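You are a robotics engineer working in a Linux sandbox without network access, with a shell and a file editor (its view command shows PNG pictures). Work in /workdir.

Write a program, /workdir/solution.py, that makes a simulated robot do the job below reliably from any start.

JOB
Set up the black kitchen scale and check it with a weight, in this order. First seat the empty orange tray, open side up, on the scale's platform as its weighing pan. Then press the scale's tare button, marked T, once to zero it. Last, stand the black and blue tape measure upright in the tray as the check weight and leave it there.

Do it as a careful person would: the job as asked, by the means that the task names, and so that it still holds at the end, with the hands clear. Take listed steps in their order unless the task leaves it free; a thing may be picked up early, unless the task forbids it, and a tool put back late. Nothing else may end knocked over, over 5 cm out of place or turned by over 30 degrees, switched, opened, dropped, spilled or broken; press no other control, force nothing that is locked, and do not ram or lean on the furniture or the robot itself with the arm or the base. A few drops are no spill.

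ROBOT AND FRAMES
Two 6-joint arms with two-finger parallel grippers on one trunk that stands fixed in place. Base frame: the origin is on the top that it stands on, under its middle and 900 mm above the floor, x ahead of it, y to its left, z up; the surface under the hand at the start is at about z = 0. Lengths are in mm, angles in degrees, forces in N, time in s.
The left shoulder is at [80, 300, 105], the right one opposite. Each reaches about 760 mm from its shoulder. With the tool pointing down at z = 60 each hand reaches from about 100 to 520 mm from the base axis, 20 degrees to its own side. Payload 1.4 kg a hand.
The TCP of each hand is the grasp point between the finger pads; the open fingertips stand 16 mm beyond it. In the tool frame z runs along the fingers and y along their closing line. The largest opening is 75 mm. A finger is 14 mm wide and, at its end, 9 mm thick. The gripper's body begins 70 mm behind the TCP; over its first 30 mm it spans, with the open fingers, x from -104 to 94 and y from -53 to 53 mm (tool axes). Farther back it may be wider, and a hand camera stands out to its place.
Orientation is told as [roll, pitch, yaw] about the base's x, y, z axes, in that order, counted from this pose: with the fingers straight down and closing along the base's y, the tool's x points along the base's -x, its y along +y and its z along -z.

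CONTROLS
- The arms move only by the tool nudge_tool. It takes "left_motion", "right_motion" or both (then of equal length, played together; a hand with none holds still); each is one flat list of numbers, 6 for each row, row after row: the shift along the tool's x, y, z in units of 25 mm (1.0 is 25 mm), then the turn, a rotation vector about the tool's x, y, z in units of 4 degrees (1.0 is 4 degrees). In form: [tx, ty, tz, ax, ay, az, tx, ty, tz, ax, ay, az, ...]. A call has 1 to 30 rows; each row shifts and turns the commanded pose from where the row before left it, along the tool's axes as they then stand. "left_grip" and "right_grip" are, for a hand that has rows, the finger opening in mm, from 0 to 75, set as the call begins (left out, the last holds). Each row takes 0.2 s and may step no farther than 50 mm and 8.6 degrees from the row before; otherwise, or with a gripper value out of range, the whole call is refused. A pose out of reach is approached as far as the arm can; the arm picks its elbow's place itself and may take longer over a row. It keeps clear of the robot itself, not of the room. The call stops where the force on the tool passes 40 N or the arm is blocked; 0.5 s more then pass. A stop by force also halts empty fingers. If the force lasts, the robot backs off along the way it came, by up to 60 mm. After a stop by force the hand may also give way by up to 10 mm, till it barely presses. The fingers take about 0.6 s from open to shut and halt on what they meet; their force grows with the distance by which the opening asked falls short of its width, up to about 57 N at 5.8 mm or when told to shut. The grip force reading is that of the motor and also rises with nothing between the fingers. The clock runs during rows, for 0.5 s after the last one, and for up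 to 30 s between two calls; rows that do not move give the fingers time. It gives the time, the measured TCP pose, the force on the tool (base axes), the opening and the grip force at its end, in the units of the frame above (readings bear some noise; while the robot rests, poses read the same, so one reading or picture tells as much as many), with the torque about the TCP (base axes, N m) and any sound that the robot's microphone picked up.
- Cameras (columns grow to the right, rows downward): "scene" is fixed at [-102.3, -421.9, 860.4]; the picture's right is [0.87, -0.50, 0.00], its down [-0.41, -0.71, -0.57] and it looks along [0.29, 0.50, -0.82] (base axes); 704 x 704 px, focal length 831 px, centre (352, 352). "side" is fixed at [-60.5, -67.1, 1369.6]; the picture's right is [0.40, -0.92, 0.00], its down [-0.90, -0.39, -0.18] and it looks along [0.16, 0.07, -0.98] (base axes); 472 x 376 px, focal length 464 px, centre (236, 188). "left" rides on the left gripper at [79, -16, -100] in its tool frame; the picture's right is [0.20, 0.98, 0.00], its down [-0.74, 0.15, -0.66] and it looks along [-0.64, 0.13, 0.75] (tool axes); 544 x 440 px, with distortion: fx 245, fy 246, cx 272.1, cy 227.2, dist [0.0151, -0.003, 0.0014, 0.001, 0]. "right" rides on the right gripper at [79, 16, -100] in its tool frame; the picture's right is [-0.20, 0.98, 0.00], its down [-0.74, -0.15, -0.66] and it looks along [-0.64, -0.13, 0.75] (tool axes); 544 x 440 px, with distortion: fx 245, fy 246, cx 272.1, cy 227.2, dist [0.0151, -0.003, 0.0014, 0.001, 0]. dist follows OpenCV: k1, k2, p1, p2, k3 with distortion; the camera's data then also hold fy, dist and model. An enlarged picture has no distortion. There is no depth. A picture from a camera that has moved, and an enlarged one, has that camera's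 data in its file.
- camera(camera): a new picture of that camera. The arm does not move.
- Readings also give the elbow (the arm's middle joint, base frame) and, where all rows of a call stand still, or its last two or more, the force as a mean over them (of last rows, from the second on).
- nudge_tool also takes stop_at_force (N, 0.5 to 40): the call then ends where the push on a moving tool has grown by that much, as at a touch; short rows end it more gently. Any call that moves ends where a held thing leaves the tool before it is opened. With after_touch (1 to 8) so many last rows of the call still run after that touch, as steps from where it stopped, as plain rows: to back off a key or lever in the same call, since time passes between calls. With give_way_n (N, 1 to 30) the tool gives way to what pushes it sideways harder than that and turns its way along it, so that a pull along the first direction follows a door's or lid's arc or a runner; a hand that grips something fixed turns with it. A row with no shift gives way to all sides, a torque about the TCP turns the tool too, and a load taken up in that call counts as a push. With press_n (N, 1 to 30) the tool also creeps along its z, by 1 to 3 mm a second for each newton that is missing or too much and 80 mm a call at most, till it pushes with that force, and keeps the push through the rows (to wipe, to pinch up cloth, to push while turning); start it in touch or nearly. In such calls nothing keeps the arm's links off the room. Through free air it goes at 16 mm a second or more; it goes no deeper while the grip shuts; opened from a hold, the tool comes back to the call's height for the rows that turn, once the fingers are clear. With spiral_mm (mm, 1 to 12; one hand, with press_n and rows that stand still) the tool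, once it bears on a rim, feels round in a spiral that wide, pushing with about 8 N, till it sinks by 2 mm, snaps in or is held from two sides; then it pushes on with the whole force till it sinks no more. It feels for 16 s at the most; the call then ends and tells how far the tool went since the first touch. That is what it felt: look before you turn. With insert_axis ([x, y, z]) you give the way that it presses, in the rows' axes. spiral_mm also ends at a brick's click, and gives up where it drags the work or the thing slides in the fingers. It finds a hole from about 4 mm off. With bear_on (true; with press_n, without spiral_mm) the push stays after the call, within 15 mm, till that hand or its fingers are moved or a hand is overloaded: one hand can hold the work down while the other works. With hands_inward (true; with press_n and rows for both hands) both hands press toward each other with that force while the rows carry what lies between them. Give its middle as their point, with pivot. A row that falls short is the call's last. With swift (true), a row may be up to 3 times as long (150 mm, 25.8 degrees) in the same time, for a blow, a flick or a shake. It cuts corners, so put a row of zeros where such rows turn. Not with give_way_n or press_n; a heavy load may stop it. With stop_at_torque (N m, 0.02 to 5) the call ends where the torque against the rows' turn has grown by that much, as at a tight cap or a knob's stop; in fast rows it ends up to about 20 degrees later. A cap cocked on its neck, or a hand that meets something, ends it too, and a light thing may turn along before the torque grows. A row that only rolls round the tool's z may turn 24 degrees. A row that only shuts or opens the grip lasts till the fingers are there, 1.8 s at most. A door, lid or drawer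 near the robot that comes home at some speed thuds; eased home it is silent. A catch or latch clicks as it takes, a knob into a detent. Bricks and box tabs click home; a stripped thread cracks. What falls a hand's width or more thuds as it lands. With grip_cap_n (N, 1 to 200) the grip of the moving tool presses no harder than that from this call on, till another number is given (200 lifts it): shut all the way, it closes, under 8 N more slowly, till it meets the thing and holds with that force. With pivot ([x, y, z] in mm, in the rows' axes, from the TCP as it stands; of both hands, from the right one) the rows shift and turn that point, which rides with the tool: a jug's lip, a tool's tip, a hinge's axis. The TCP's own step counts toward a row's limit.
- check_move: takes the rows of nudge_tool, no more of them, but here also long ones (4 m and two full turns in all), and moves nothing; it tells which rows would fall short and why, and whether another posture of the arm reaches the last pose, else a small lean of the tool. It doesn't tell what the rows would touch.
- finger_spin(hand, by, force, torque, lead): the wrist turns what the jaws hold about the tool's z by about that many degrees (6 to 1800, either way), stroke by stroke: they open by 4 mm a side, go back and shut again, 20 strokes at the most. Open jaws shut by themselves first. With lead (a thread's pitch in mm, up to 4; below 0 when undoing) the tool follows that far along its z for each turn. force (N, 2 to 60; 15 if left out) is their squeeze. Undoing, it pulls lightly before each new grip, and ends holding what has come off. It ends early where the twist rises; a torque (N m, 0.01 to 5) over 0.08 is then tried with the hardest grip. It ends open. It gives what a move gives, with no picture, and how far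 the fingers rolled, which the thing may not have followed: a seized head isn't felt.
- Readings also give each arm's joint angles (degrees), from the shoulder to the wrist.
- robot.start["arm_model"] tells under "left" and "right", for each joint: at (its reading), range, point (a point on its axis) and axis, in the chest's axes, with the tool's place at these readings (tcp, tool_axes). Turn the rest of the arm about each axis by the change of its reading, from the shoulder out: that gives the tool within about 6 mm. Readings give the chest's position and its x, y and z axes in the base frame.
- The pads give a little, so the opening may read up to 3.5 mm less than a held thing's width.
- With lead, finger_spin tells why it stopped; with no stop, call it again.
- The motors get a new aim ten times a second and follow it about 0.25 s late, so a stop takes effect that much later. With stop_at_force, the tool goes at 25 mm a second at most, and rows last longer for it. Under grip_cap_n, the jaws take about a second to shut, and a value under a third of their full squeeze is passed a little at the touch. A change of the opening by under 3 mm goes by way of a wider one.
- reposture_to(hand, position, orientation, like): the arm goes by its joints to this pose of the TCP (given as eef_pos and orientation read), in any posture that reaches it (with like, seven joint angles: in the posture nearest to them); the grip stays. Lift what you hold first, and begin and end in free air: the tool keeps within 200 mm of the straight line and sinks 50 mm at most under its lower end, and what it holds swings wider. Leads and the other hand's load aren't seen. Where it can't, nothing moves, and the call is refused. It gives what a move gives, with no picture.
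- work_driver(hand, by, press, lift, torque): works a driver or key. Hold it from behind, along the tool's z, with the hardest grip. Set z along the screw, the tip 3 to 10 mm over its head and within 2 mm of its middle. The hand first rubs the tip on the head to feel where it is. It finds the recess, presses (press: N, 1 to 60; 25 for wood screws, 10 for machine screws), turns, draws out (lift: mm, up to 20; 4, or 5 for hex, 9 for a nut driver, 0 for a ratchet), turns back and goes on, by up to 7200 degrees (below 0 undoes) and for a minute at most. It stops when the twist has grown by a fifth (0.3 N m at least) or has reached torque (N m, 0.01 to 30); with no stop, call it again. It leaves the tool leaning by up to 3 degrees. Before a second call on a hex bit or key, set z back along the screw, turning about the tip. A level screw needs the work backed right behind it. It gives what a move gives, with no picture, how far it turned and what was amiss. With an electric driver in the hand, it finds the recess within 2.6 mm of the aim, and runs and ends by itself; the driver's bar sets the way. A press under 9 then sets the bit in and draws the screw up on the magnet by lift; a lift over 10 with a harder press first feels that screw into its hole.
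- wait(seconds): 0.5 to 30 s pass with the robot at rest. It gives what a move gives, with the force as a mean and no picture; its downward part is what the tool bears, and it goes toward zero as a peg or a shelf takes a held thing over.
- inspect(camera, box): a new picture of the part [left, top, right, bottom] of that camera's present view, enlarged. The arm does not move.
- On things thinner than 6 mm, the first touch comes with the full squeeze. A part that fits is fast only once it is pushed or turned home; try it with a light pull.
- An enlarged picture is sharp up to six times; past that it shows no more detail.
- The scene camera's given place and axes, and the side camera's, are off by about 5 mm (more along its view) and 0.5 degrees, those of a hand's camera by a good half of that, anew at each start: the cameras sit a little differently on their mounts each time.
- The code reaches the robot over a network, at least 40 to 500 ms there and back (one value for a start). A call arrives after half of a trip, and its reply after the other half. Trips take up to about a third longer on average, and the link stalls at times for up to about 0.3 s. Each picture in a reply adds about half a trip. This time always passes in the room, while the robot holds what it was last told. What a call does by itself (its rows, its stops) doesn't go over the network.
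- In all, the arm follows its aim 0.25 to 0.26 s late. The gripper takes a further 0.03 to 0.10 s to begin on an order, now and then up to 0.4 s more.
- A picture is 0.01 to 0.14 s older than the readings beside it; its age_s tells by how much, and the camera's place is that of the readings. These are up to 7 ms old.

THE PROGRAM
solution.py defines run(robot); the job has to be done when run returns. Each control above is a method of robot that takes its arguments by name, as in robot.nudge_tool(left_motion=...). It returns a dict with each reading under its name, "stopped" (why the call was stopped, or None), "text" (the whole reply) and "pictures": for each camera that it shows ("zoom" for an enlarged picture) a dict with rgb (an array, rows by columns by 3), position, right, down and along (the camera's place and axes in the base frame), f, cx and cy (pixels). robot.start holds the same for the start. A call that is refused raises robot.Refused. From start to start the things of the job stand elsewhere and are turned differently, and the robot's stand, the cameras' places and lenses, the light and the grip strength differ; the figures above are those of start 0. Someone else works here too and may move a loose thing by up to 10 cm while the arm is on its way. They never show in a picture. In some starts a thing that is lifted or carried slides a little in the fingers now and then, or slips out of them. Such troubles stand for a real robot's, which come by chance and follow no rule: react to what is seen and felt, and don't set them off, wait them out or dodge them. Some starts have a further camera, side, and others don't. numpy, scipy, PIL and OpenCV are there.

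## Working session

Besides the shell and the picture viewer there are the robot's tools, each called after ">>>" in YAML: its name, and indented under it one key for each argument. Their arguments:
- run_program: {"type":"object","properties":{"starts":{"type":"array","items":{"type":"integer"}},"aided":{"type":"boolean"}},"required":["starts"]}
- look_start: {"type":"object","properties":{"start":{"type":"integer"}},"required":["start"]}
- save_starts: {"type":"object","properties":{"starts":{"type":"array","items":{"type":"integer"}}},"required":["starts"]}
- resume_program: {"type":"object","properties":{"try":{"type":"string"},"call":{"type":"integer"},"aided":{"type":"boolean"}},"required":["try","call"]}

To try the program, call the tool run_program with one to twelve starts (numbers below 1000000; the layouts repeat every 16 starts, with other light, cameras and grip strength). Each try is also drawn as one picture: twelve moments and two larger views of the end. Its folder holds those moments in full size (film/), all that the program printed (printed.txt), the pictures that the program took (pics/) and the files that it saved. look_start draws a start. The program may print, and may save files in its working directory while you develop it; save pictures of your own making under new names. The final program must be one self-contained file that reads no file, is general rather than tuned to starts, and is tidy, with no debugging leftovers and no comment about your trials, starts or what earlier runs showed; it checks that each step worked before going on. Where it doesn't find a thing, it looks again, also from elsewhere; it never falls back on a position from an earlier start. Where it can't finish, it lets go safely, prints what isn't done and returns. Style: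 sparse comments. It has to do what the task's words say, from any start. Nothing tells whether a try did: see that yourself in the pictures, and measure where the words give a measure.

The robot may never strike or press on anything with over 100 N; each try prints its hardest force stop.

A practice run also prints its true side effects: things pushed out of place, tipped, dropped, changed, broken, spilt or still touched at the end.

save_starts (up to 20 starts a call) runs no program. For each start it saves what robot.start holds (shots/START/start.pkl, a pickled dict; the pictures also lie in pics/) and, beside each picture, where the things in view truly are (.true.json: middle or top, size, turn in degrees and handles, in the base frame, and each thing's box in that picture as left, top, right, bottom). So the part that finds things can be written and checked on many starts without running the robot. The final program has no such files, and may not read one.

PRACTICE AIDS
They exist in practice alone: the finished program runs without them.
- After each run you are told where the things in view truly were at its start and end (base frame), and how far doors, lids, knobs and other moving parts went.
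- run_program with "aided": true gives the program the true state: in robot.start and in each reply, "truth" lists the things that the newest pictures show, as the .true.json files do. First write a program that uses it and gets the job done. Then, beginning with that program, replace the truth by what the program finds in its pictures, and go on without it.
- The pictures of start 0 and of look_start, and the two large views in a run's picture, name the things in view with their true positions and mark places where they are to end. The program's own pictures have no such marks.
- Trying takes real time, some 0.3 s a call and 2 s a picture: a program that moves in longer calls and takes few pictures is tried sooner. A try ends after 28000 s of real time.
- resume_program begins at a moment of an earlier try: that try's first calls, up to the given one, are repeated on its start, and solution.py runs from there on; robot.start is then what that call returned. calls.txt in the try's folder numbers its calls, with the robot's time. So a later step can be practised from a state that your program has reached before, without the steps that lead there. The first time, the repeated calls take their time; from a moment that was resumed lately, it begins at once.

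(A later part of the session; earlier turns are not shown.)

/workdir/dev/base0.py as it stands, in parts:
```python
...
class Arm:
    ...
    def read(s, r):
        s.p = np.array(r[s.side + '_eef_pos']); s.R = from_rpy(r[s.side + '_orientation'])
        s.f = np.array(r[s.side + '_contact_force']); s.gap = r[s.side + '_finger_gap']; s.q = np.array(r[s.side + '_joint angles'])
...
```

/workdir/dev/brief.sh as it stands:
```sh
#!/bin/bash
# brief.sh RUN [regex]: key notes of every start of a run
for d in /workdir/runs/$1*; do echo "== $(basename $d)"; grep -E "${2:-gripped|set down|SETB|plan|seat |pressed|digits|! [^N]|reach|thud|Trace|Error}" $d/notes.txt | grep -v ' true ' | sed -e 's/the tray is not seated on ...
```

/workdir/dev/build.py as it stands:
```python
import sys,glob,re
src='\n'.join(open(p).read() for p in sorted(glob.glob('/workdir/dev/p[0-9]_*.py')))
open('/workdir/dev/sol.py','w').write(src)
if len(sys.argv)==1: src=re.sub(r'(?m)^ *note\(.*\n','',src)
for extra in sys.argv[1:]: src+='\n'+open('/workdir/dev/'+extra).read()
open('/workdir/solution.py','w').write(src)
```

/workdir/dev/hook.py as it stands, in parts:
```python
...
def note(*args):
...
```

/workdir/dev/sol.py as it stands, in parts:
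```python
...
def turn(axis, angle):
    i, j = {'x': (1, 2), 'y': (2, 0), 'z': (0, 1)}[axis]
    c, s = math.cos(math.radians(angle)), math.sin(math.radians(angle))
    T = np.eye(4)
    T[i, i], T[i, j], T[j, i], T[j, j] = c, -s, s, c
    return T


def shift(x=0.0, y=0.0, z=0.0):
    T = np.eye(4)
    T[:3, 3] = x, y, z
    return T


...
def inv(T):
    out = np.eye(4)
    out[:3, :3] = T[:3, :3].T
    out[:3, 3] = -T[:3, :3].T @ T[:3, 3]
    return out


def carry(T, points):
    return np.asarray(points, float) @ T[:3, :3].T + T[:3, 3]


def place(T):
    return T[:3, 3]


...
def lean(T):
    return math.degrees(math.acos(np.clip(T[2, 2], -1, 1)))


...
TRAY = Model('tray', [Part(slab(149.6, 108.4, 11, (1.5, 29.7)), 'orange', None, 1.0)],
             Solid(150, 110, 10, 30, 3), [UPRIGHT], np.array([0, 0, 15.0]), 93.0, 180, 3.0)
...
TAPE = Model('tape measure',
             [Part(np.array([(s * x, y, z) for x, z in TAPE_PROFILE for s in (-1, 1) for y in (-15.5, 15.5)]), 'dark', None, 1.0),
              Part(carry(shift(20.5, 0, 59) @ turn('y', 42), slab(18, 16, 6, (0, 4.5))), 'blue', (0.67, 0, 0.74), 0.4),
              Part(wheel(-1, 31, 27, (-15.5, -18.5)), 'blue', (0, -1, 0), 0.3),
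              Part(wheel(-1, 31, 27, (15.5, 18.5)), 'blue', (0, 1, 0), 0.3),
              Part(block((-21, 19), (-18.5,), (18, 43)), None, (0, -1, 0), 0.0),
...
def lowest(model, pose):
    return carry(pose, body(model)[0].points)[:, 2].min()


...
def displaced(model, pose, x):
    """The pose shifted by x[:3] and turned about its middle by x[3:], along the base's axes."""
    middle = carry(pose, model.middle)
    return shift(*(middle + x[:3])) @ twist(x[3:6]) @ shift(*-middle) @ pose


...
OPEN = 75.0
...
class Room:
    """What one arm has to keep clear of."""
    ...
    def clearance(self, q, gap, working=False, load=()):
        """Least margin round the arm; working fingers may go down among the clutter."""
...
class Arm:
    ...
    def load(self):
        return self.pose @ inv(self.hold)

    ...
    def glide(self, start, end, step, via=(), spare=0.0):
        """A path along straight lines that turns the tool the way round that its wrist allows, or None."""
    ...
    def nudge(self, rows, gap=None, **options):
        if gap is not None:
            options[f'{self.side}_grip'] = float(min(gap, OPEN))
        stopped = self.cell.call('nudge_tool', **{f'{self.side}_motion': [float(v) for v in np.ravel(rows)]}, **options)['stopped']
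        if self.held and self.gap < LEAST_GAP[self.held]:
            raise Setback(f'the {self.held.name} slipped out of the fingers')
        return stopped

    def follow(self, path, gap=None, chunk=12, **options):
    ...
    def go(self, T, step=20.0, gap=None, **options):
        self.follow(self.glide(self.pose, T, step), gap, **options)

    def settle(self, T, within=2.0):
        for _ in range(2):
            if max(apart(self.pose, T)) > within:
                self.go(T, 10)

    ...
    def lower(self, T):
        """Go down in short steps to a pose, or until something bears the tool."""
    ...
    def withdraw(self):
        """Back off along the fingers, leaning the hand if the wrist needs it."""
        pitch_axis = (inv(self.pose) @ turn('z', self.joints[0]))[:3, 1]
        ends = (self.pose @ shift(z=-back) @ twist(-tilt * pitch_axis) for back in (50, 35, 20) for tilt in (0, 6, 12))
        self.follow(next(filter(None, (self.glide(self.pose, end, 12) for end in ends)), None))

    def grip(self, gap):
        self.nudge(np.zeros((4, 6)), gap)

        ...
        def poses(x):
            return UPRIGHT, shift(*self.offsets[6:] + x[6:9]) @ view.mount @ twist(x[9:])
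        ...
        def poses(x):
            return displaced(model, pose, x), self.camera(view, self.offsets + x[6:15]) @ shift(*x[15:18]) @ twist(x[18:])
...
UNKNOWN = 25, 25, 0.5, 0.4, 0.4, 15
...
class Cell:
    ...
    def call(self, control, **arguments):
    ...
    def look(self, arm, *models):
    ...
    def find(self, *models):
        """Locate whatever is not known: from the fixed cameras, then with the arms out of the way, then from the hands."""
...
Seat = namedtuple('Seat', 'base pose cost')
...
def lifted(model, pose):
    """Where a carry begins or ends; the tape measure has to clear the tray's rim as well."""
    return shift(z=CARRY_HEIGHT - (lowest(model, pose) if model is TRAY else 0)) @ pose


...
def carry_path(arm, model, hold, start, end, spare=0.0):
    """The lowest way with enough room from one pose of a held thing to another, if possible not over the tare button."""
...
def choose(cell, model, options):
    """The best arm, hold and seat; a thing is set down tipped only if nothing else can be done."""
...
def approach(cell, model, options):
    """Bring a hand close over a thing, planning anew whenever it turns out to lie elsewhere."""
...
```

```bash
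cd /workdir/runs; grep -E "mount|hand left tape" 039_start451/notes.txt | cut -c1-170; for r in 019_start137 020_start151 023_start171; do echo == $r; grep -E "DROP|plan|gripped|SETB|set down|seat " $r/notes.txt | cut -c1-170 | tail -n +4; done; python3 - <<'E'
import pickle,glob
for d in sorted(glob.glob('/workdir/runs/03[0-9]_*/log.pkl'))[-14:]:
    L=pickle.load(open(d,'rb'))
    out=[]
    for n,k,r in L:
        for s in ('left','right'):
            if k.get(s+'_grip')==0.0: out.append((s[0],r[s+'_finger_gap'],r[s+'_gripper_force']))
    print(d.split('/')[-2],out)
E
```

```text
[1] mount left [-6.7  1.3  3.4  0.2 -0.1 -0.5] 182.07 0.71 1.01
[1] mount right [ 0.6  0.6 -2.  -0.2  0.   0.1] 201.79 0.80 1.09
[22] mount left [-0.7  0.3  0.7 -0.1  0.1 -0.3] 215.94 0.85 0.51
[57] hand left tape measure 2.61 sup 0.93 len 231/0 at [ 124.7 -116.5    0.1] yaw -157.8 lean 0.0
[60] hand left tape measure 0.33 sup 0.88 len 219/0 at [ 124.1 -116.6   -0. ] yaw -157.7 lean 0.0
[75] hand left tape measure 0.40 sup 0.86 len 183/0 at [508.   75.5  21. ] yaw -14.3 lean 0.0
== 019_start137
[49] plan left tape measure 11.11 17.46 hold [ 0.   8.  33.3] yaw -90 tilt 25 gap 75.0 seat [0. 0. 3.] 165 0
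[62] gripped 71.10 [-0.   9.4 33.4]
[65] DROP [171.5  31.1  34.5] 37.33
[67] SETBACK the tape measure slipped out of the fingers
[72] plan right tape measure 31.65 25.00 hold [ 0.  -9.  32.5] yaw 180 tilt 0 gap 75.0 seat [224.1  86.2  17. ] -150 90
[82] gripped 66.30 [  1.9 -10.9  32.9]
[90] set down [ 0.8  0.5 12.4] [1.8, 0.8, 9.6]
[94] plan right tape measure -28.47 16.32 hold [ -0.  -16.6  29.4] yaw 90 tilt 70 gap 75.0 seat [-0.  -9.9  7.8] -0 18
[105] gripped 71.60 [  0.5 -15.7  31.1]
[117] set down [4.1 1.8 3.6] [1.1, 0.7, 2.3]
== 020_start151
[45] plan right tape measure 35.60 25.00 hold [ 0.  0. 42.] yaw 0 tilt 15 gap 68.0 seat [0. 0. 3.] 105 0
[55] gripped 32.00 [-0.8  0.5 43.6]
[58] DROP [ -15.6 -576.8   41.9] 51.55
[60] SETBACK the tape measure slipped out of the fingers
[65] plan right tape measure 30.27 25.00 hold [ 0.   9.  32.5] yaw 180 tilt -0 gap 75.0 seat [ 187.  -348.8   17. ] 60 90
[71] gripped 67.00 [-0.7  7.3 31.1]
[80] set down [-0.4  0.9 -0.6] [-1.5, -0.8, 12.1]
[85] plan right tape measure -31.44 7.19 hold [ 0.  11.6 29.4] yaw -90 tilt 70 gap 75.0 seat [-0.  -9.9  7.8] 180 18
[94] gripped 71.70 [-0.5  9.8 28. ]
[98] SETBACK the tray is not where it was
[98] seat [ 196.7 -350.3   15.9] 59.07 80.03
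[105] set down [-0.9  0.2  3.3] [1.5, -0.8, 7.3]
[105] SETBACK nudge_tool was refused: 96.2 is not a number from 0 to 75
[111] plan right tray 16.25 10.03 hold [ -0. -53.  31.] yaw 180 tilt -10 gap 32.0 seat [14.5  0.  18. ] -90 0
[119] gripped 1.90 [  0.2 -53.2  34.3]
[122] SETBACK the tray slipped out of the fingers
[127] plan right tray 19.19 11.30 hold [ -0. -53.  31.] yaw 180 tilt -0 gap 32.0 seat [14.5  0.  18. ] -90 0
[134] gripped 1.90 [ -1.1 -52.4  32. ]
[143] set down [-0.2 -2.5  0.7] [1.2, -0.4, 2.2]
[148] plan right tape measure -30.02 12.27 hold [ 0.  16.6 29.4] yaw -90 tilt 70 gap 75.0 seat [-0.  -9.9  7.8] 180 18
[150] plan right tape measure -31.48 7.62 hold [ 0.  11.6 29.4] yaw -90 tilt 70 gap 75.0 seat [-0.  -9.9  7.8] 180 18
[155] plan right tape measure -42.05 2.58 hold [ 0.   6.6 29.4] yaw -90 tilt 70 gap 75.0 seat [-0.  -9.9  7.8] 180 18
[164] gripped 72.60 [-0.   6.3 29.5]
[172] set down [ 4.6 -1.1  5.8] [0.5, -1.2, 1.8]
== 023_start171
[26] DROP [336.1 162.   62.6]
[28] SETBACK the tray slipped out of the fingers
[32] plan left tray 26.23 22.43 hold [ 0. 53. 31.] yaw 0 tilt -0 gap 32.0 seat [14.5  0.  18. ] 90 0
[40] gripped 1.60 [-0.6 52.7 31.6]
[49] set down [ 0.8  0.  13.9] [-0.4, 0.6, 0.9]
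[102] plan left tape measure 1.90 9.90 hold [ 0.   9.  32.7] yaw -90 tilt 35 gap 75.0 seat [0. 0. 3.] 0 0
[108] plan left tape measure -24.63 7.20 hold [ 0.  12.4 33.6] yaw 90 tilt -20 gap 75.0 seat [0. 0. 3.] -90 0
[119] gripped 71.40 [ 1.5 11.8 34.5]
[131] set down [ 1.2 -2.3  2.3] [-1.4, 0.3, 3.6]
030_start314 [('l', 1.8, 59.3), ('l', 0.1, 44.6), ('l', 31.7, 59.0)]
030_start315 [('l', 2.0, 56.0), ('l', 0.1, 39.6), ('l', 71.4, 56.0)]
032_start324 [('l', 1.6, 52.2), ('l', 0.0, 37.3), ('l', 31.8, 51.9), ('l', 0.2, 27.8), ('l', 31.5, 52.3)]
032_start325 [('l', 1.7, 60.1), ('l', 0.0, 44.5), ('l', 31.9, 59.6), ('l', 0.0, 46.4), ('l', 31.5, 60.2)]
032_start326 [('l', 1.8, 58.1), ('l', 0.0, 42.1), ('l', 31.2, 58.3), ('l', 0.2, 45.2), ('l', 31.6, 57.9)]
032_start328 [('l', 1.9, 55.9), ('l', 0.2, 42.0), ('l', 31.8, 56.2), ('l', 0.1, 29.7), ('l', 31.4, 56.0)]
032_start332 [('l', 1.7, 54.3), ('l', 0.0, 40.6), ('l', 31.4, 54.0), ('l', 0.0, 41.6), ('l', 31.6, 54.1)]
032_start333 [('l', 1.8, 54.2), ('l', 0.0, 42.1), ('l', 31.9, 53.8), ('l', 0.2, 39.5), ('l', 31.5, 54.0)]
032_start334 [('l', 1.9, 51.2), ('l', 0.0, 35.2), ('r', 31.7, 51.0), ('r', 0.0, 37.4), ('r', 31.7, 50.7)]
032_start335 [('l', 1.9, 57.1), ('l', 0.0, 43.1), ('l', 31.6, 57.0), ('l', 0.1, 43.7), ('l', 31.5, 56.9)]
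037_start426 [('l', 1.7, 59.0), ('l', 0.1, 42.5), ('l', 0.1, 45.3), ('r', 31.6, 59.0), ('l', 31.7, 59.3)]
037_start429 [('l', 1.7, 53.6), ('l', 0.0, 38.9), ('l', 0.0, 41.6), ('l', 71.1, 53.7)]
037_start438 [('l', 1.5, 57.8), ('l', 0.2, 41.2), ('l', 0.0, 44.1), ('r', 31.6, 58.0), ('l', 71.2, 58.1)]
039_start451 [('l', 2.0, 52.1), ('l', 0.2, 37.7), ('l', 31.7, 52.0)]
```

```bash
cd /workdir/dev; cat > exp10.py <<'E'
_EXP = {}
_advance = advance
def advance(cell):
    if cell.tared and not _EXP:
        _EXP['done'] = 1
        cell.find(TAPE)
        spot = place(cell.vacated[TRAY])
        options = []
        for k, a in ((1, 110), (2, 290), (1, 320), (2, 140)):
            P = turn('z', a) @ TAPE.stances[k]
            options.append(Seat(None, shift(spot[0] - carry(P, TAPE.middle)[0], spot[1] - carry(P, TAPE.middle)[1]) @ P, -200))
        plan = pick(cell, TAPE, [Seat(None, cell.vacated[TRAY] @ turn('z', y), 0) for y in (110, 290)])
        arm = plan.arm
        arm.follow(carry_path(arm, TAPE, arm.hold, arm.load, lifted(TAPE, plan.seat.pose)))
        pose, room = arm.load, Room(arm, cell.poses, TAPE)
        for angle, sign in itertools.product((50, 42, 36), (1, -1)):
            end = displaced(TAPE, pose, np.r_[0, 0, 0, angle * sign * pose[:3, 0]])
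            end = shift(z=18 - lowest(TAPE, end)) @ end
            path = arm.glide(arm.pose, end @ arm.hold, 15, spare=4)
            if path and min(room.clearance(q, 75, True) for q in path) > 5:
                arm.follow(path)
                note('DROP', place(arm.load), lean(arm.load))
                cell.call('nudge_tool', **{f'{arm.side}_motion': [0.0] * 12 + [0, 0, -1.0, 0, 0, 0] * 2, f'{arm.side}_grip': 75.0})
                arm.nudge(np.zeros((3, 6)), 0)
    return _advance(cell)
_pick = pick
def pick(cell, model, options):
    if model is TAPE and lean(cell.poses[TAPE]) > 45 and 'probed' not in _EXP:
        plan = choose(cell, model, options)
        if plan.seat.base is TRAY:
            _EXP['probed'] = 1
            plan = approach(cell, model, options)
            arm, hold = plan.arm, plan.hold
            arm.go(cell.poses[model] @ hold.entry, 6, stop_at_force=16)
            cell.look(arm, model)
            base = abs(hold.pose[1, 3])
            for y in (24, 21, 18.5, 16.6, 14.5, 12, 9, 6.6):
                up = shift(z=y - base)
                arm.go(up @ cell.poses[model] @ hold.entry, 6)
                cell.look(arm, model)
                pose = cell.poses[model]
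                arm.settle(up @ pose @ hold.entry, 1.0)
                arm.go(up @ pose @ hold.pose, 6, stop_at_force=16)
                arm.grip(0)
                g, at, T = arm.gap, place(inv(pose) @ arm.pose), arm.pose
                arm.go(shift(z=12) @ T, 6)
                note('PROBE', y, at, g, arm.gap)
                arm.go(shift(z=1) @ T, 6)
                arm.grip(OPEN)
                arm.go(up @ pose @ hold.entry, 6)
            cell.failed_grips.clear()
            arm.withdraw()
    return _pick(cell, model, options)
E
python3 build.py hook.py exp10.py
```

```text
(no output)
```

>>> run_program:
  starts: [451,462]
  aided: true

```text
start 451: the program ran to its end; ended at 489 s after 225 calls; force stops 0; side effects: none; picture: runs/041_start451/film.png
truly, at the start (base frame, mm): printed tray middle [240.0, 109.0, 15.0], turned 0.0 degrees; kitchen scale pan top [498.0, 70.0, 18.0], turned -90.0 degrees; kitchen scale tare button middle [394.0, 15.0, 19.0], slid to -0.0 (shut 0.0, open 2.0); tape measure middle [121.0, -117.0, 33.0], turned -158.0 degrees; dryer heat dial middle [432.0, 300.0, 57.0], turned to 0.0 degrees (shut 0.0, open 180.0); failed print middle [370.0, 303.0, 9.0], turned -90.0 degrees; printed knob middle [350.0, -175.0, 13.0], turned 132.0 degrees; printed block middle [450.0, -250.0, 18.0], turned -90.0 degrees; printed cup middle [450.0, -150.0, 38.0], turned -90.0 degrees; dryer start button middle [435.0, 430.0, 53.0], slid to -0.0 (shut 0.0, open 2.0); scorched coaster middle [350.0, 215.0, 3.0], turned -82.0 degrees; printed cube middle [270.0, -185.0, 10.0], turned 95.0 degrees; glass cleaner bottle middle [480.0, -370.0, 112.0], turned 110.0 degrees; lid middle [460.0, -50.0, 94.0],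 turned -90.0 degrees; glue stick cap middle [230.0, 230.0, 79.0], turned -90.0 degrees; sponge middle [510.0, 198.0, 16.0]
truly, at the end (base frame, mm): printed tray middle [493.0, 73.0, 33.0], turned -91.0 degrees; kitchen scale pan top [498.0, 70.0, 18.0], turned -90.0 degrees; kitchen scale tare button middle [394.0, 15.0, 19.0], slid to -0.0 (shut 0.0, open 2.0); tape measure middle [481.0, 70.0, 55.0], turned 87.0 degrees; pair of laser goggles middle [299.0, 414.0, 25.0], turned -86.0 degrees; plywood coaster middle [225.0, 530.0, 3.0], turned -87.0 degrees; clip lever middle [201.0, 287.0, 10.0], turned to -0.0 degrees (shut 0.0, open 35.0); binder clip middle [201.0, 284.0, 5.0], turned 10.0 degrees; glue stick cap middle [230.0, 230.0, 79.0], turned -90.0 degrees; cleaning cloth middle [298.0, -322.0, 1.0]; glue stick middle [230.0, 230.0, 39.0], turned -90.0 degrees; failed print middle [370.0, 303.0, 9.0], turned -90.0 degrees; glass cleaner bottle trigger middle [490.0, -399.0, 180.0], turned to -0.0 degrees (shut 0.0, open 20.0); dryer heat dial middle [432.0, 300.0, 57.0], turned to 0.0 degrees (shut 0.0, open 180.0); glass cleaner bottle middle [480.0, -370.0, 112.0], turned 110.0 degrees; printed cube middle [210.0, -185.0, 10.0], turned 58.0 degrees
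truly, parts that move: kitchen scale tare button slides from 0 (shut) to 2 (open) mm: -0 at the start, -0 to -0 on the way, -0 at the end; dryer heat dial turns from 0 (shut) to 180 (open) degrees: 0 at the start, 0 to 0 on the way, 0 at the end; dryer start button slides from 0 (shut) to 2 (open) mm: -0 at the start, -0 to -0 on the way, -0 at the end; glass cleaner bottle trigger turns from 0 (shut) to 20 (open) degrees: -0 at the start, -0 to -0 on the way, -0 at the end; clip lever turns from 0 (shut) to 35 (open) degrees: -0 at the start, -0 to -0 on the way, -0 at the end; clip lever turns from 0 (shut) to 35 (open) degrees: -0 at the start, -0 to -0 on the way, -0 at the end; clip lever turns from 0 (shut) to 35 (open) degrees: -0 at the start, -0 to -0 on the way, -0 at the end; dryer lid turns from 0 (shut) to 100 (open) degrees: -0 at the start, -0 to -0 on the way, -0 at the end
Setback: the tape measure slipped out of the fingers.
Setback: the tape measure slipped out of the fingers.
Done.

start 462: the program ran to its end; ended at 511 s after 232 calls; force stops 0; side effects: none; picture: runs/041_start462/film.png
truly, at the start (base frame, mm): printed tray middle [190.0, 59.0, 15.0], turned 0.0 degrees; kitchen scale pan top [448.0, 20.0, 18.0], turned -90.0 degrees; kitchen scale tare button middle [344.0, -35.0, 19.0], slid to -0.0 (shut 0.0, open 2.0); tape measure middle [17.0, -113.0, 33.0], turned 73.0 degrees; dryer heat dial middle [382.0, 250.0, 57.0], turned to 0.0 degrees (shut 0.0, open 180.0); printed cup middle [400.0, -200.0, 38.0], turned -90.0 degrees; dryer start button middle [385.0, 380.0, 53.0], slid to -0.0 (shut 0.0, open 2.0); lid middle [410.0, -100.0, 94.0], turned -90.0 degrees; printed block middle [400.0,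 -300.0, 18.0], turned -90.0 degrees; dryer lid middle [533.0, 310.0, 98.0], turned to -0.0 degrees (shut 0.0, open 100.0); printed knob middle [300.0, -225.0, 13.0], turned 132.0 degrees; spool dryer middle [509.0, 310.0, 46.0], turned -90.0 degrees; bead jar middle [410.0, -100.0, 49.0], turned -90.0 degrees; failed print middle [320.0, 253.0, 9.0], turned -90.0 degrees; bolt middle [576.0, -262.0, 119.0], turned -83.0 degrees; sponge middle [460.0, 148.0, 16.0]
truly, at the end (base frame, mm): printed tray middle [447.0, 25.0, 33.0], turned -91.0 degrees; kitchen scale tare button middle [344.0, -35.0, 19.0], slid to -0.0 (shut 0.0, open 2.0); tape measure middle [440.0, 32.0, 55.0], turned -118.0 degrees; plywood coaster middle [175.0, 480.0, 3.0], turned -87.0 degrees; pair of laser goggles middle [249.0, 364.0, 25.0], turned -86.0 degrees; engraver mains cord middle [272.0, 561.0, 21.0]; cleaning cloth middle [248.0, -372.0, 1.0]; glass cleaner bottle trigger middle [440.0, -449.0, 180.0], turned to -0.0 degrees (shut 0.0, open 20.0); clip lever middle [337.0, 449.0, 10.0], turned to -0.0 degrees (shut 0.0, open 35.0); binder clip middle [334.0, 447.0, 5.0], turned -60.0 degrees; glass cleaner bottle middle [430.0, -420.0, 112.0], turned 110.0 degrees; dryer start button middle [385.0, 380.0, 53.0], slid to -0.0 (shut 0.0, open 2.0); printed cube middle [160.0, -235.0, 10.0], turned 58.0 degrees; printed cube middle [220.0, -235.0, 10.0], turned 95.0 degrees; clip lever middle [151.0, 237.0, 10.0], turned to -0.0 degrees (shut 0.0, open 35.0); binder clip middle [151.0, 234.0, 5.0], turned 10.0 degrees
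truly, parts that move: kitchen scale tare button slides from 0 (shut) to 2 (open) mm: -0 at the start, -0 to -0 on the way, -0 at the end; dryer heat dial turns from 0 (shut) to 180 (open) degrees: 0 at the start, 0 to 0 on the way, 0 at the end; dryer start button slides from 0 (shut) to 2 (open) mm: -0 at the start, -0 to -0 on the way, -0 at the end; dryer lid turns from 0 (shut) to 100 (open) degrees: -0 at the start, -0 to -0 on the way, -0 at the end; glass cleaner bottle trigger turns from 0 (shut) to 20 (open) degrees: -0 at the start, -0 to -0 on the way, -0 at the end; clip lever turns from 0 (shut) to 35 (open) degrees: -0 at the start, -0 to -0 on the way, -0 at the end; clip lever turns from 0 (shut) to 35 (open) degrees: -0 at the start, -0 to -0 on the way, -0 at the end; clip lever turns from 0 (shut) to 35 (open) degrees: -0 at the start, -0 to -0 on the way, -0 at the end
Setback: the tape measure slipped out of the fingers.
Done.
```

```bash
cd /workdir/dev; bash brief.sh 041 "DROP|PROBE|plan|gripped|SETB|set down|seat |Trace|Error"; tail -30 ../runs/041_start451/notes.txt | cut -c1-200
```

```text
== 041_start451
[22] plan left tray 24.74 25.00 hold [ -0. -53. 31.] yaw -0 tilt 10 gap 32.0 seat [14.5 0. 18. ] -90 0
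[29] gripped 1.80 [ 0.6 -52.1 30.6]
[39] set down [0.6 1.4 2. ] [4.7, -3.3, 4.4]
[54] plan right tape 39.00 25.00 hold [ 0. 0. 42.] yaw 180 tilt 10 gap 68.0 seat [243. 110.4 0. ] -71 0
[63] gripped 31.60 [-0.8 0. 41.4]
[67] DROP [257.4 113.9 21.1] 39.81
[69] SETBACK the tape slipped out of the fingers
[73] plan left tape 31.01 25.00 hold [ 0. 9. 32.5] yaw 0 tilt -0 gap 75.0 seat [259. 138.1 17. ] -30 90
[73] plan left tape 31.01 25.00 hold [ 0. 9. 32.5] yaw 0 tilt -0 gap 75.0 seat [259. 138.1 17. ] -30 90
[82] gripped 66.40 [-0.4 8.5 32.2]
[88] set down [-0.5 -0.5 9.3] [0.7, -0.8, 6.1]
[92] plan left tape -29.03 14.61 hold [ 0. 16.6 29.4] yaw -90 tilt 70 gap 75.0 seat [-0. -9.9 7.8] 180 18
[92] plan left tape -29.03 14.61 hold [ 0. 16.6 29.4] yaw -90 tilt 70 gap 75.0 seat [-0. -9.9 7.8] 180 18
[105] PROBE 24 [-1.8 23.5 32.3] 71.10 71.10
[115] PROBE 21 [-1.4 21.1 29.9] 71.20 71.20
[124] PROBE 18.50 [-1.5 16.6 31.4] 71.30 71.30
[133] PROBE 16.60 [-1.5 15.6 30.7] 71.20 71.20
[142] PROBE 14.50 [-1.4 13.7 31.1] 71.40 71.40
[151] PROBE 12 [-1.4 9.8 30.2] 71.00 71.00
[160] PROBE 9 [-2.2 8.1 29.7] 71.20 71.20
[169] PROBE 6.60 [-1.2 5.9 30.7] 71.20 71.20
[173] plan left tape -29.60 12.70 hold [ 0. 16.6 29.4] yaw -90 tilt 70 gap 75.0 seat [-0. -9.9 7.8] 180 18
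[181] gripped 71.30 [-0. 14.3 29.7]
[183] SETBACK the tape slipped out of the fingers
[187] plan left tape -28.48 16.44 hold [ 0. 16.6 29.4] yaw -90 tilt 70 gap 75.0 seat [-0. -9.9 7.8] 180 18
[197] gripped 71.20 [-1.9 14.6 29. ]
[217] set down [ 5.5 -1.3 8.4] [-3.5, 0.5, 2.4]
== 041_start462
[19] plan left tray 24.74 25.00 hold [ -0. -53. 31.] yaw -0 tilt 10 gap 32.0 seat [14.5 0. 18. ] -90 0
[25] gripped 2.10 [ 0.8 -53.4 31.7]
[34] set down [1.6 1.4 5.5] [4.0, -3.1, 1.4]
[50] plan right tape 18.85 11.04 hold [ 0. 0. 42.] yaw 0 tilt 30 gap 68.0 seat [191.9 60.4 0. ] 110 0
[59] gripped 31.60 [-0.4 0.8 41.4]
[64] DROP [215.1 69.4 27.2] 49.92
[66] SETBACK the tape slipped out of the fingers
[71] plan left tape 29.12 25.00 hold [ 0. -9. 32.5] yaw 180 tilt 0 gap 75.0 seat [207.9 88.1 17. ] 150 90
[71] plan left tape 29.12 25.00 hold [ 0. -9. 32.5] yaw 180 tilt 0 gap 75.0 seat [207.9 88.1 17. ] 150 90
[79] plan left tape 29.12 25.00 hold [ 0. -9. 32.5] yaw 180 tilt 0 gap 75.0 seat [207.9 88.1 17. ] 150 90
[85] gripped 66.90 [ 0.6 -8.6 32.9]
[92] set down [-0.5 -0.8 1. ] [3.7, -2.1, 11.3]
[96] plan left tape -30.88 7.76 hold [ -0. -11.6 29.4] yaw 90 tilt 70 gap 75.0 seat [-0. -9.9 7.8] -0 18
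[96] plan left tape -30.88 7.76 hold [ -0. -11.6 29.4] yaw 90 tilt 70 gap 75.0 seat [-0. -9.9 7.8] -0 18
[98] plan left tape -41.69 2.64 hold [-0. -6.6 29.4] yaw 90 tilt 70 gap 75.0 seat [-0. -9.9 7.8] -0 18
[103] plan right tape -42.79 13.93 hold [ -0. -10.7 31. ] yaw -90 tilt -55 gap 75.0 seat [-4.9 -8.6 7.8] -30 18
[120] PROBE 24 [ 0.5 -24.9 31.5] 71.20 71.20
[129] PROBE 21 [ -0.6 -20.9 31.9] 71.20 71.20
[138] PROBE 18.50 [ 0. -19.5 30.7] 71.20 71.20
[148] PROBE 16.60 [ -0.2 -17. 31.1] 71.40 71.40
[156] PROBE 14.50 [ -0.1 -15.9 30. ] 71.50 71.50
[166] PROBE 12 [ 0.5 -12.8 30.9] 71.30 71.30
[175] PROBE 9 [-0.5 -9.9 29.4] 71.50 71.50
[184] PROBE 6.60 [ 0.2 -7.6 30. ] 71.50 71.50
[188] plan right tape -42.73 14.14 hold [ -0. -10.7 31. ] yaw -90 tilt -55 gap 75.0 seat [-4.9 -8.6 7.8] -30 18
[200] gripped 71.30 [ 0. -12.4 30.5]
[217] set down [1.4 0.8 6.7] [-1.1, -2.5, 1.4]
[187] hand left glue stick 0.67 sup 0.91 len 107/0 at [233.4 234.4  -0. ] yaw 9.4 lean 0.1
[187] state ['the tape measure does not stand in the tray'] [3.1 2.9 0.1]
[187] plan left tape measure -28.48 16.44 hold [ 0.  16.6 29.4] yaw -90 tilt 70 gap 75.0 seat [-0.  -9.9  7.8] 180 18
[189]    true ed tray [497, 72, 33] -91 0 ale pan [498, 70, 18] -90  measure [253, 109, 16] -36 90
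[189] bearing left ring 0.00 sup 0.00 len 0/0 at [0. 0. 0.] yaw 0.0 lean 0.0
[189] hand left tape measure 0.60 sup 0.96 len 284/165 at [276.3 135.5  17.1] yaw -36.4 lean 90.1
[189] hand left glue stick 0.00 sup 0.00 len 0/0 at [233.4 234.4   0. ] yaw 9.4 lean 0.0
[191]    true ed tray [497, 72, 33] -91 0 ale pan [498, 70, 18] -90  measure [253, 109, 16] -36 90
[191] bearing left ring 0.85 sup 1.00 len 42/0 at [-0.  0.  0.] yaw -0.0 lean 0.0
[191] hand left tape measure 0.56 sup 0.96 len 286/155 at [276.7 136.   17. ] yaw -36.1 lean 90.0
[191] hand left glue stick 0.00 sup 0.00 len 0/0 at [233.4 234.4   0. ] yaw 9.4 lean 0.0
[194]    true ed tray [497, 72, 33] -91 0 ale pan [498, 70, 18] -90  measure [253, 109, 16] -36 90
[194] bearing left ring 2.08 sup 1.00 len 29/0 at [-0.  -0.   0.1] yaw 0.0 lean 0.0
[194] hand left tape measure 0.10 sup 0.97 len 286/157 at [276.9 136.2  17. ] yaw -35.9 lean 90.0
[194] hand left glue stick 0.00 sup 0.00 len 0/0 at [233.4 234.4   0. ] yaw 9.4 lean 0.0
[197] gripped 71.20 [-1.9 14.6 29. ]
[212]    true ed tray [497, 72, 33] -91 0 ale pan [498, 70, 18] -90  measure [491, 59, 104] 89 19
[212] hand left tray 2.50 sup 0.83 len 281/0 at [500.4  75.2  18. ] yaw -91.2 lean 0.1
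[217] set down [ 5.5 -1.3  8.4] [-3.5, 0.5, 2.4]
[221]    true ed tray [493, 73, 33] -91 0 ale pan [498, 70, 18] -90  measure [481, 70, 55] 87 0
[221] hand left scale 0.44 sup 0.94 len 405/176 at [482.7  72.1  -0. ] yaw -1.1 lean 0.1
[221] hand left tray 1.51 sup 0.88 len 287/0 at [498.8  75.   18.1] yaw -91.1 lean 0.1
[221] hand left tape measure 1.27 sup 0.92 len 199/99 at [486.1  73.2  21.1] yaw 87.9 lean 0.1
[221] hand left jar 1.83 sup 0.99 len 190/0 at [466.2 -49.7  -0.1] yaw 0.2 lean 0.1
[221] state [] [1.6 3.2 0.1]
[224]    true ed tray [493, 73, 33] -91 0 ale pan [498, 70, 18] -90  measure [481, 70, 55] 87 0
[225]    true ed tray [493, 73, 33] -91 0 ale pan [498, 70, 18] -90  measure [481, 70, 55] 87 0
[225] fixed scene tray 0.81 sup 0.99 len 265/0 at [495.7  75.2  18. ] yaw 89.8 lean 0.0
[226]    true ed tray [493, 73, 33] -91 0 ale pan [498, 70, 18] -90  measure [481, 70, 55] 87 0
[226] fixed scene tape measure 0.87 sup 0.95 len 152/138 at [488.1  69.4  21. ] yaw 88.5 lean 0.1
```

```bash
cd /workdir/dev; python3 - <<'E'
import pickle
L=pickle.load(open('/workdir/runs/041_start451/log.pkl','rb'))
for i in list(range(178,186))+list(range(195,203)):
    n,k,r=L[i]
    if 'left_eef_pos' in r: print(i+1,n,len(k.get('left_motion',[]))//6,k.get('left_grip'),r['time_s'],r['left_eef_pos'],'gap',r['left_finger_gap'],r['left_gripper_force'],r['left_contact_force'],[l for l in r['text'].split('\n') if 'hear' in l or 'sound' in l or 'left the' in l], r['stopped'])
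print(L[181][2]['text'])
E
grep -n "true" ../runs/041_start451/notes.txt | sed -n '/\[17[0-9]\]\|\[18[0-9]\]/p' | cut -c1-150
```

```text
180 nudge_tool 7 None 384.6 [244.8, 98.0, 33.5] gap 75.2 0.1 [0.0, -3.5, -0.7] [] None
181 nudge_tool 4 0.0 386.3 [244.7, 98.1, 33.5] gap 71.3 51.9 [-1.0, 0.5, 0.5] [] None
182 nudge_tool 6 None 388.2 [244.9, 97.5, 92.6] gap 62.9 0.0 [-0.7, 0.5, -2.7] [] None
183 nudge_tool 2 None 390.6 [244.3, 97.6, 93.7] gap 0.0 39.3 [1.0, -2.1, -0.4] ['stopped in row 1 (left hand): the held thing left the tool; the commanded pose is now the measured one'] stopped in row 1 (left hand): the held thing left the tool; the commanded pose is now the measured one
184 nudge_tool 4 75.0 392.5 [244.1, 97.9, 93.6] gap 74.7 0.0 [0.9, -0.5, 0.4] [] None
185 nudge_tool 5 None 394.2 [237.2, 82.2, 139.5] gap 74.7 0.1 [0.2, -0.1, -1.8] [] None
186 nudge_tool 10 75.0 399.0 [235.2, 106.4, 149.2] gap 74.7 0.1 [1.2, -0.2, -0.9] [] None
196 nudge_tool 7 None 433.3 [254.6, 106.0, 32.7] gap 74.7 0.0 [0.4, -4.2, -0.5] [] None
197 nudge_tool 4 0.0 435.0 [254.4, 106.2, 32.7] gap 71.2 52.0 [-0.5, 0.8, 0.3] [] None
198 nudge_tool 6 None 436.9 [255.1, 102.6, 89.1] gap 71.2 51.9 [-0.4, 1.0, -5.1] [] None
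199 nudge_tool 2 None 439.6 [271.6, 100.4, 101.0] gap 71.2 51.4 [-1.4, 2.4, -4.3] [] None
200 nudge_tool 2 None 440.7 [288.6, 97.7, 106.1] gap 71.2 52.0 [-1.0, 1.0, -2.7] [] None
201 nudge_tool 2 None 441.8 [304.1, 94.7, 115.2] gap 71.2 52.0 [-1.8, 2.1, -4.5] [] None
202 nudge_tool 2 None 442.9 [321.1, 92.8, 120.7] gap 71.2 52.1 [-2.2, 1.7, -3.2] [] None
203 nudge_tool 2 None 444.0 [339.3, 87.6, 122.2] gap 71.2 52.0 [-2.9, 2.4, -3.9] [] None
time_s: 388.2
left_eef_pos: [244.9, 97.5, 92.6]
left_orientation: [-0.1, 20.9, -113.5]
left_contact_force: [-0.7, 0.5, -2.7]
left_ft_torque: [-0.04, 0.0, 0.03]
left_finger_gap: 62.9
left_gripper_force: 0.0
left_joint angles: [63.8, 17.6, 0.0, 98.2, 78.2, 105.7, -47.7]
left_elbow: [102.7, 213.5, 356.9]
right_eef_pos: [175.9, -468.2, 208.9]
right_orientation: [-1.4, -11.1, -53.9]
right_contact_force: [0.3, 0.4, -1.0]
right_ft_torque: [0.02, 0.03, 0.0]
right_finger_gap: 75.0
right_gripper_force: 0.1
right_joint angles: [-54.3, -12.0, 0.0, 94.9, 86.0, 91.3, -0.4]
right_elbow: [40.3, -272.0, 361.7]
left joints allow a turn about the tool's z of: [70.0, -170.0]
chest position: [0.2, 0.1, 105.0]
chest axes: [[1.0, 0.0, 0.0], [0.0, 1.0, 0.0], [0.0, 0.0, 1.0]]
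164:[175]    true ed tray [497, 72, 33] -91 0 ale pan [498, 70, 18] -90  measure [241, 101, 16] -21 90
168:[177]    true ed tray [497, 72, 33] -91 0 ale pan [498, 70, 18] -90  measure [241, 101, 16] -21 90
172:[179]    true ed tray [497, 72, 33] -91 0 ale pan [498, 70, 18] -90  measure [241, 101, 16] -21 90
179:[187]    true ed tray [497, 72, 33] -91 0 ale pan [498, 70, 18] -90  measure [253, 109, 16] -36 90
184:[189]    true ed tray [497, 72, 33] -91 0 ale pan [498, 70, 18] -90  measure [253, 109, 16] -36 90
```

```bash
cd /workdir/dev; cat t_slip.py; cd ../runs; for d in */printed.txt; do n=$(grep -c "slipped" $d); if [ $n -gt 0 ]; then echo -n "$(dirname $d):$n "; fi; done; echo; ls -d */ | wc -l
```

```text
from t_plan import *
def setq(c,arm,q,gap=75):
    s=SIDES[arm.side]; r=q-arm.offsets[:6]
    c.readings[arm.side+'_joint angles']=[-s*r[0],r[1],0,r[2],r[3],90+s*r[4],s*r[5]]; c.readings[arm.side+'_finger_gap']=gap
def fake(c):
    for arm in c.arms:
        def follow(path,gap=None,arm=arm,**k):
            if path is None: raise Setback('cannot get there')
            setq(c,arm,path[-1],arm.gap if gap is None else gap)
        arm.follow=follow
part=int(sys.argv[1]); rng=np.random.default_rng(part)
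for i in range(part,16,2):
  for m,fracs in ((TAPE,(0,0.2,0.5,1)),(TRAY,(0,0.5))):
    for f in fracs:
        c=cell_for(i); fake(c)
        for a in c.arms: a.offsets[:6]=rng.normal(size=6)*[1,1,1,2,2,2]; setq(c,a,a.parking)
        if m is TAPE: c.vacated[TRAY]=c.poses[TRAY]; c.poses[TRAY]=c.poses[SCALE]@PLATFORM@turn('z',-90)
        line=f'{i} {m.name[:4]} {f}'; t0=time.time()
        try:
            p=choose(c,m,seats(m)+stopovers(c,m)); arm=p.arm; start=lifted(m,c.poses[m])
            path=[arm.solve(start@p.hold.pose)]+carry_path(arm,m,p.hold.pose,start,lifted(m,goal(c,p.seat)),6)
            setq(c,arm,path[int(f*(len(path)-1))]); c.vacated[m]=c.poses[m]
            c.poses[m]=c.levelled(m,arm.pose@inv(p.hold.pose)); line+=f' at {place(c.poses[m])}'
            arm.withdraw(); line+=' withdrawn'
            _,a,q,_=viewpoint(c,m); a.travel(q,OPEN); line+=' seen'
            p=choose(c,m,seats(m)+stopovers(c,m)); line+=' planned'
            p.arm.travel(p.arm.solve(ease(p.arm,Room(p.arm,c.poses,m),c.poses[m]@p.hold.entry,p.hold.gap)[1]),p.hold.gap); line+=' OK'
        except Setback as e: line+=f' FAIL {e}'
        print(line,f'{time.time()-t0:.0f}s',flush=True)
009_start9:1 014_start41:1 018_start113:1 018_start115:1 018_start119:1 018_start126:1 019_start128:1 019_start129:2 019_start137:1 020_start130:1 020_start140:1 020_start151:2 021_start161:2 021_start163:1 021_start167:1 021_start171:1 022_start176:1 022_start179:1 022_start180:2 022_start183:1 022_start190:1 023_start171:1 024_start211:1 025_start201:1 026_start215:1 027_start310:1 032_start324:1 032_start325:1 032_start326:1 032_start328:1 032_start332:1 032_start333:1 032_start334:1 032_start335:1 034_start420:1 037_start438:1 038_start451:5 038_start453:1 038_start458:1 041_start451:2 041_start462:1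 
165
```

```bash
cd /workdir/dev; python3 - <<'E'
s=open('exp10.py').read()
a=s.index("            for y in (24"); b=s.index("            cell.failed_grips.clear()")
s=s[:a]+'''            for y in (16.6, 7.5) * 7:
                up = shift(z=y - base)
                arm.go(up @ cell.poses[model] @ hold.entry, 6)
                cell.look(arm, model)
                pose = cell.poses[model]
                arm.settle(up @ pose @ hold.entry, 1.0)
                arm.go(up @ pose @ hold.pose, 6, stop_at_force=16)
                arm.grip(0)
                g, at, T = arm.gap, place(inv(pose) @ arm.pose), arm.pose
                try:
                    arm.go(shift(z=60) @ T, 12)
                    arm.grip(0)
                except Setback:
                    pass
                note('PROBE', y, at, g, arm.gap)
                if arm.gap > 20:
                    arm.go(shift(z=16) @ T, 10)
                    arm.lower(T)
                    note('PROBE down', place(arm.pose)[2] - place(T)[2])
                arm.grip(OPEN)
                arm.go(shift(z=45) @ pose @ hold.entry, 10)
                cell.spreads[model] = UNKNOWN
                cell.look(arm, model)
'''+s[b:]
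open('exp11.py','w').write(s)
E
python3 build.py hook.py exp11.py
```

```text
(no output)
```

>>> run_program:
  starts: [451]
  aided: true

```text
start 451: the program ran to its end; ended at 239 s after 97 calls; force stops 0; side effects: none; picture: runs/042_start451/film.png
truly, at the start (base frame, mm): printed tray middle [240.0, 109.0, 15.0], turned 0.0 degrees; kitchen scale pan top [498.0, 70.0, 18.0], turned -90.0 degrees; kitchen scale tare button middle [394.0, 15.0, 19.0], slid to -0.0 (shut 0.0, open 2.0); tape measure middle [121.0, -117.0, 33.0], turned -158.0 degrees; dryer heat dial middle [432.0, 300.0, 57.0], turned to 0.0 degrees (shut 0.0, open 180.0); failed print middle [370.0, 303.0, 9.0], turned -90.0 degrees; printed knob middle [350.0, -175.0, 13.0], turned 132.0 degrees; printed block middle [450.0, -250.0, 18.0], turned -90.0 degrees; printed cup middle [450.0, -150.0, 38.0], turned -90.0 degrees; dryer start button middle [435.0, 430.0, 53.0], slid to -0.0 (shut 0.0, open 2.0); scorched coaster middle [350.0, 215.0, 3.0], turned -82.0 degrees; printed cube middle [270.0, -185.0, 10.0], turned 95.0 degrees; glass cleaner bottle middle [480.0, -370.0, 112.0], turned 110.0 degrees; lid middle [460.0, -50.0, 94.0], turned -90.0 degrees; glue stick cap middle [230.0, 230.0, 79.0], turned -90.0 degrees; sponge middle [510.0, 198.0, 16.0]
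truly, at the end (base frame, mm): printed tray middle [497.0, 71.0, 33.0], turned -91.0 degrees; kitchen scale pan top [498.0, 70.0, 18.0], turned -90.0 degrees; kitchen scale tare button middle [394.0, 15.0, 19.0], slid to -0.0 (shut 0.0, open 2.0); tape measure middle [498.0, 73.0, 55.0], turned -92.0 degrees; pair of laser goggles middle [299.0, 414.0, 25.0], turned -86.0 degrees; plywood coaster middle [225.0, 530.0, 3.0], turned -87.0 degrees; clip lever middle [201.0, 287.0, 10.0], turned to -0.0 degrees (shut 0.0, open 35.0); binder clip middle [201.0, 284.0, 5.0], turned 10.0 degrees; glue stick cap middle [230.0, 230.0, 79.0], turned -90.0 degrees; cleaning cloth middle [298.0, -322.0, 1.0]; glue stick middle [230.0, 230.0, 39.0], turned -90.0 degrees; failed print middle [370.0, 303.0, 9.0], turned -90.0 degrees; glass cleaner bottle trigger middle [490.0, -399.0, 180.0], turned to -0.0 degrees (shut 0.0, open 20.0); dryer heat dial middle [432.0, 300.0, 57.0], turned to 0.0 degrees (shut 0.0, open 180.0); glass cleaner bottle middle [480.0, -370.0, 112.0], turned 110.0 degrees; printed cube middle [210.0, -185.0, 10.0], turned 58.0 degrees
truly, parts that move: kitchen scale tare button slides from 0 (shut) to 2 (open) mm: -0 at the start, -0 to -0 on the way, -0 at the end; dryer heat dial turns from 0 (shut) to 180 (open) degrees: 0 at the start, 0 to 0 on the way, 0 at the end; dryer start button slides from 0 (shut) to 2 (open) mm: -0 at the start, -0 to -0 on the way, -0 at the end; glass cleaner bottle trigger turns from 0 (shut) to 20 (open) degrees: -0 at the start, -0 to -0 on the way, -0 at the end; clip lever turns from 0 (shut) to 35 (open) degrees: -0 at the start, -0 to -0 on the way, -0 at the end; clip lever turns from 0 (shut) to 35 (open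) degrees: -0 at the start, -0 to -0 on the way, -0 at the end; clip lever turns from 0 (shut) to 35 (open) degrees: -0 at the start, -0 to -0 on the way, -0 at the end; dryer lid turns from 0 (shut) to 100 (open) degrees: -0 at the start, -0 to -0 on the way, -0 at the end
Setback: the tape measure slipped out of the fingers.
Done.
```

```bash
cd /workdir/dev; bash brief.sh 042 "DROP|PROBE|plan|gripped|SETB|set down|seat |Trace|Error"
```

```text
== 042_start451
[22] plan left tray 24.74 25.00 hold [ -0. -53. 31.] yaw -0 tilt 10 gap 32.0 seat [14.5 0. 18. ] -90 0
[28] gripped 1.90 [ 0.7 -53. 30.3]
[38] set down [1.7 0.6 2.3] [4.7, -2.3, 4.3]
[53] plan right tape 39.00 25.00 hold [ 0. 0. 42.] yaw 180 tilt 10 gap 68.0 seat [243.3 110.9 0. ] -70 0
[61] gripped 31.90 [-0.7 0.6 42.6]
[65] DROP [256.8 116.5 21. ] 39.88
[67] SETBACK the tape slipped out of the fingers
[71] plan left tape 17.15 25.00 hold [-0. -3. 33.3] yaw 90 tilt 25 gap 75.0 seat [0. 0. 3.] 0 0
[82] gripped 71.40 [ 0.5 -3.7 34.5]
[89] set down [0.4 0. 7.1] [5.0, -3.2, 5.7]
```

```bash
cd /workdir/runs/038_start458/pics; python3 - <<'E'
import glob,cv2,numpy as np
fs=[f for f in sorted(glob.glob('*_left.png')+glob.glob('*_right.png')) if int(f[:3])>=60]
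print(fs)
ims=[]
for f in fs[:25]:
    im=cv2.imread(f); im=cv2.resize(im,(340,275),interpolation=cv2.INTER_AREA); cv2.putText(im,f[:5],(5,20),0,0.7,(0,0,255),2); ims.append(im)
while len(ims)%5: ims.append(np.zeros_like(ims[0]))
cv2.imwrite('/workdir/tmp/a.png',np.vstack([np.hstack(ims[i:i+5]) for i in range(0,len(ims),5)]))
E
```

```text
['060_left.png', '065_left.png', '070_left.png', '072_left.png', '084_left.png', '090_right.png', '094_right.png', '103_left.png', '106_left.png', '113_left.png', '119_right.png', '121_right.png', '128_right.png', '131_right.png', '134_right.png', '137_right.png', '156_right.png', '163_left.png', '166_left.png', '169_left.png', '191_left.png', '193_left.png', '201_left.png']
```

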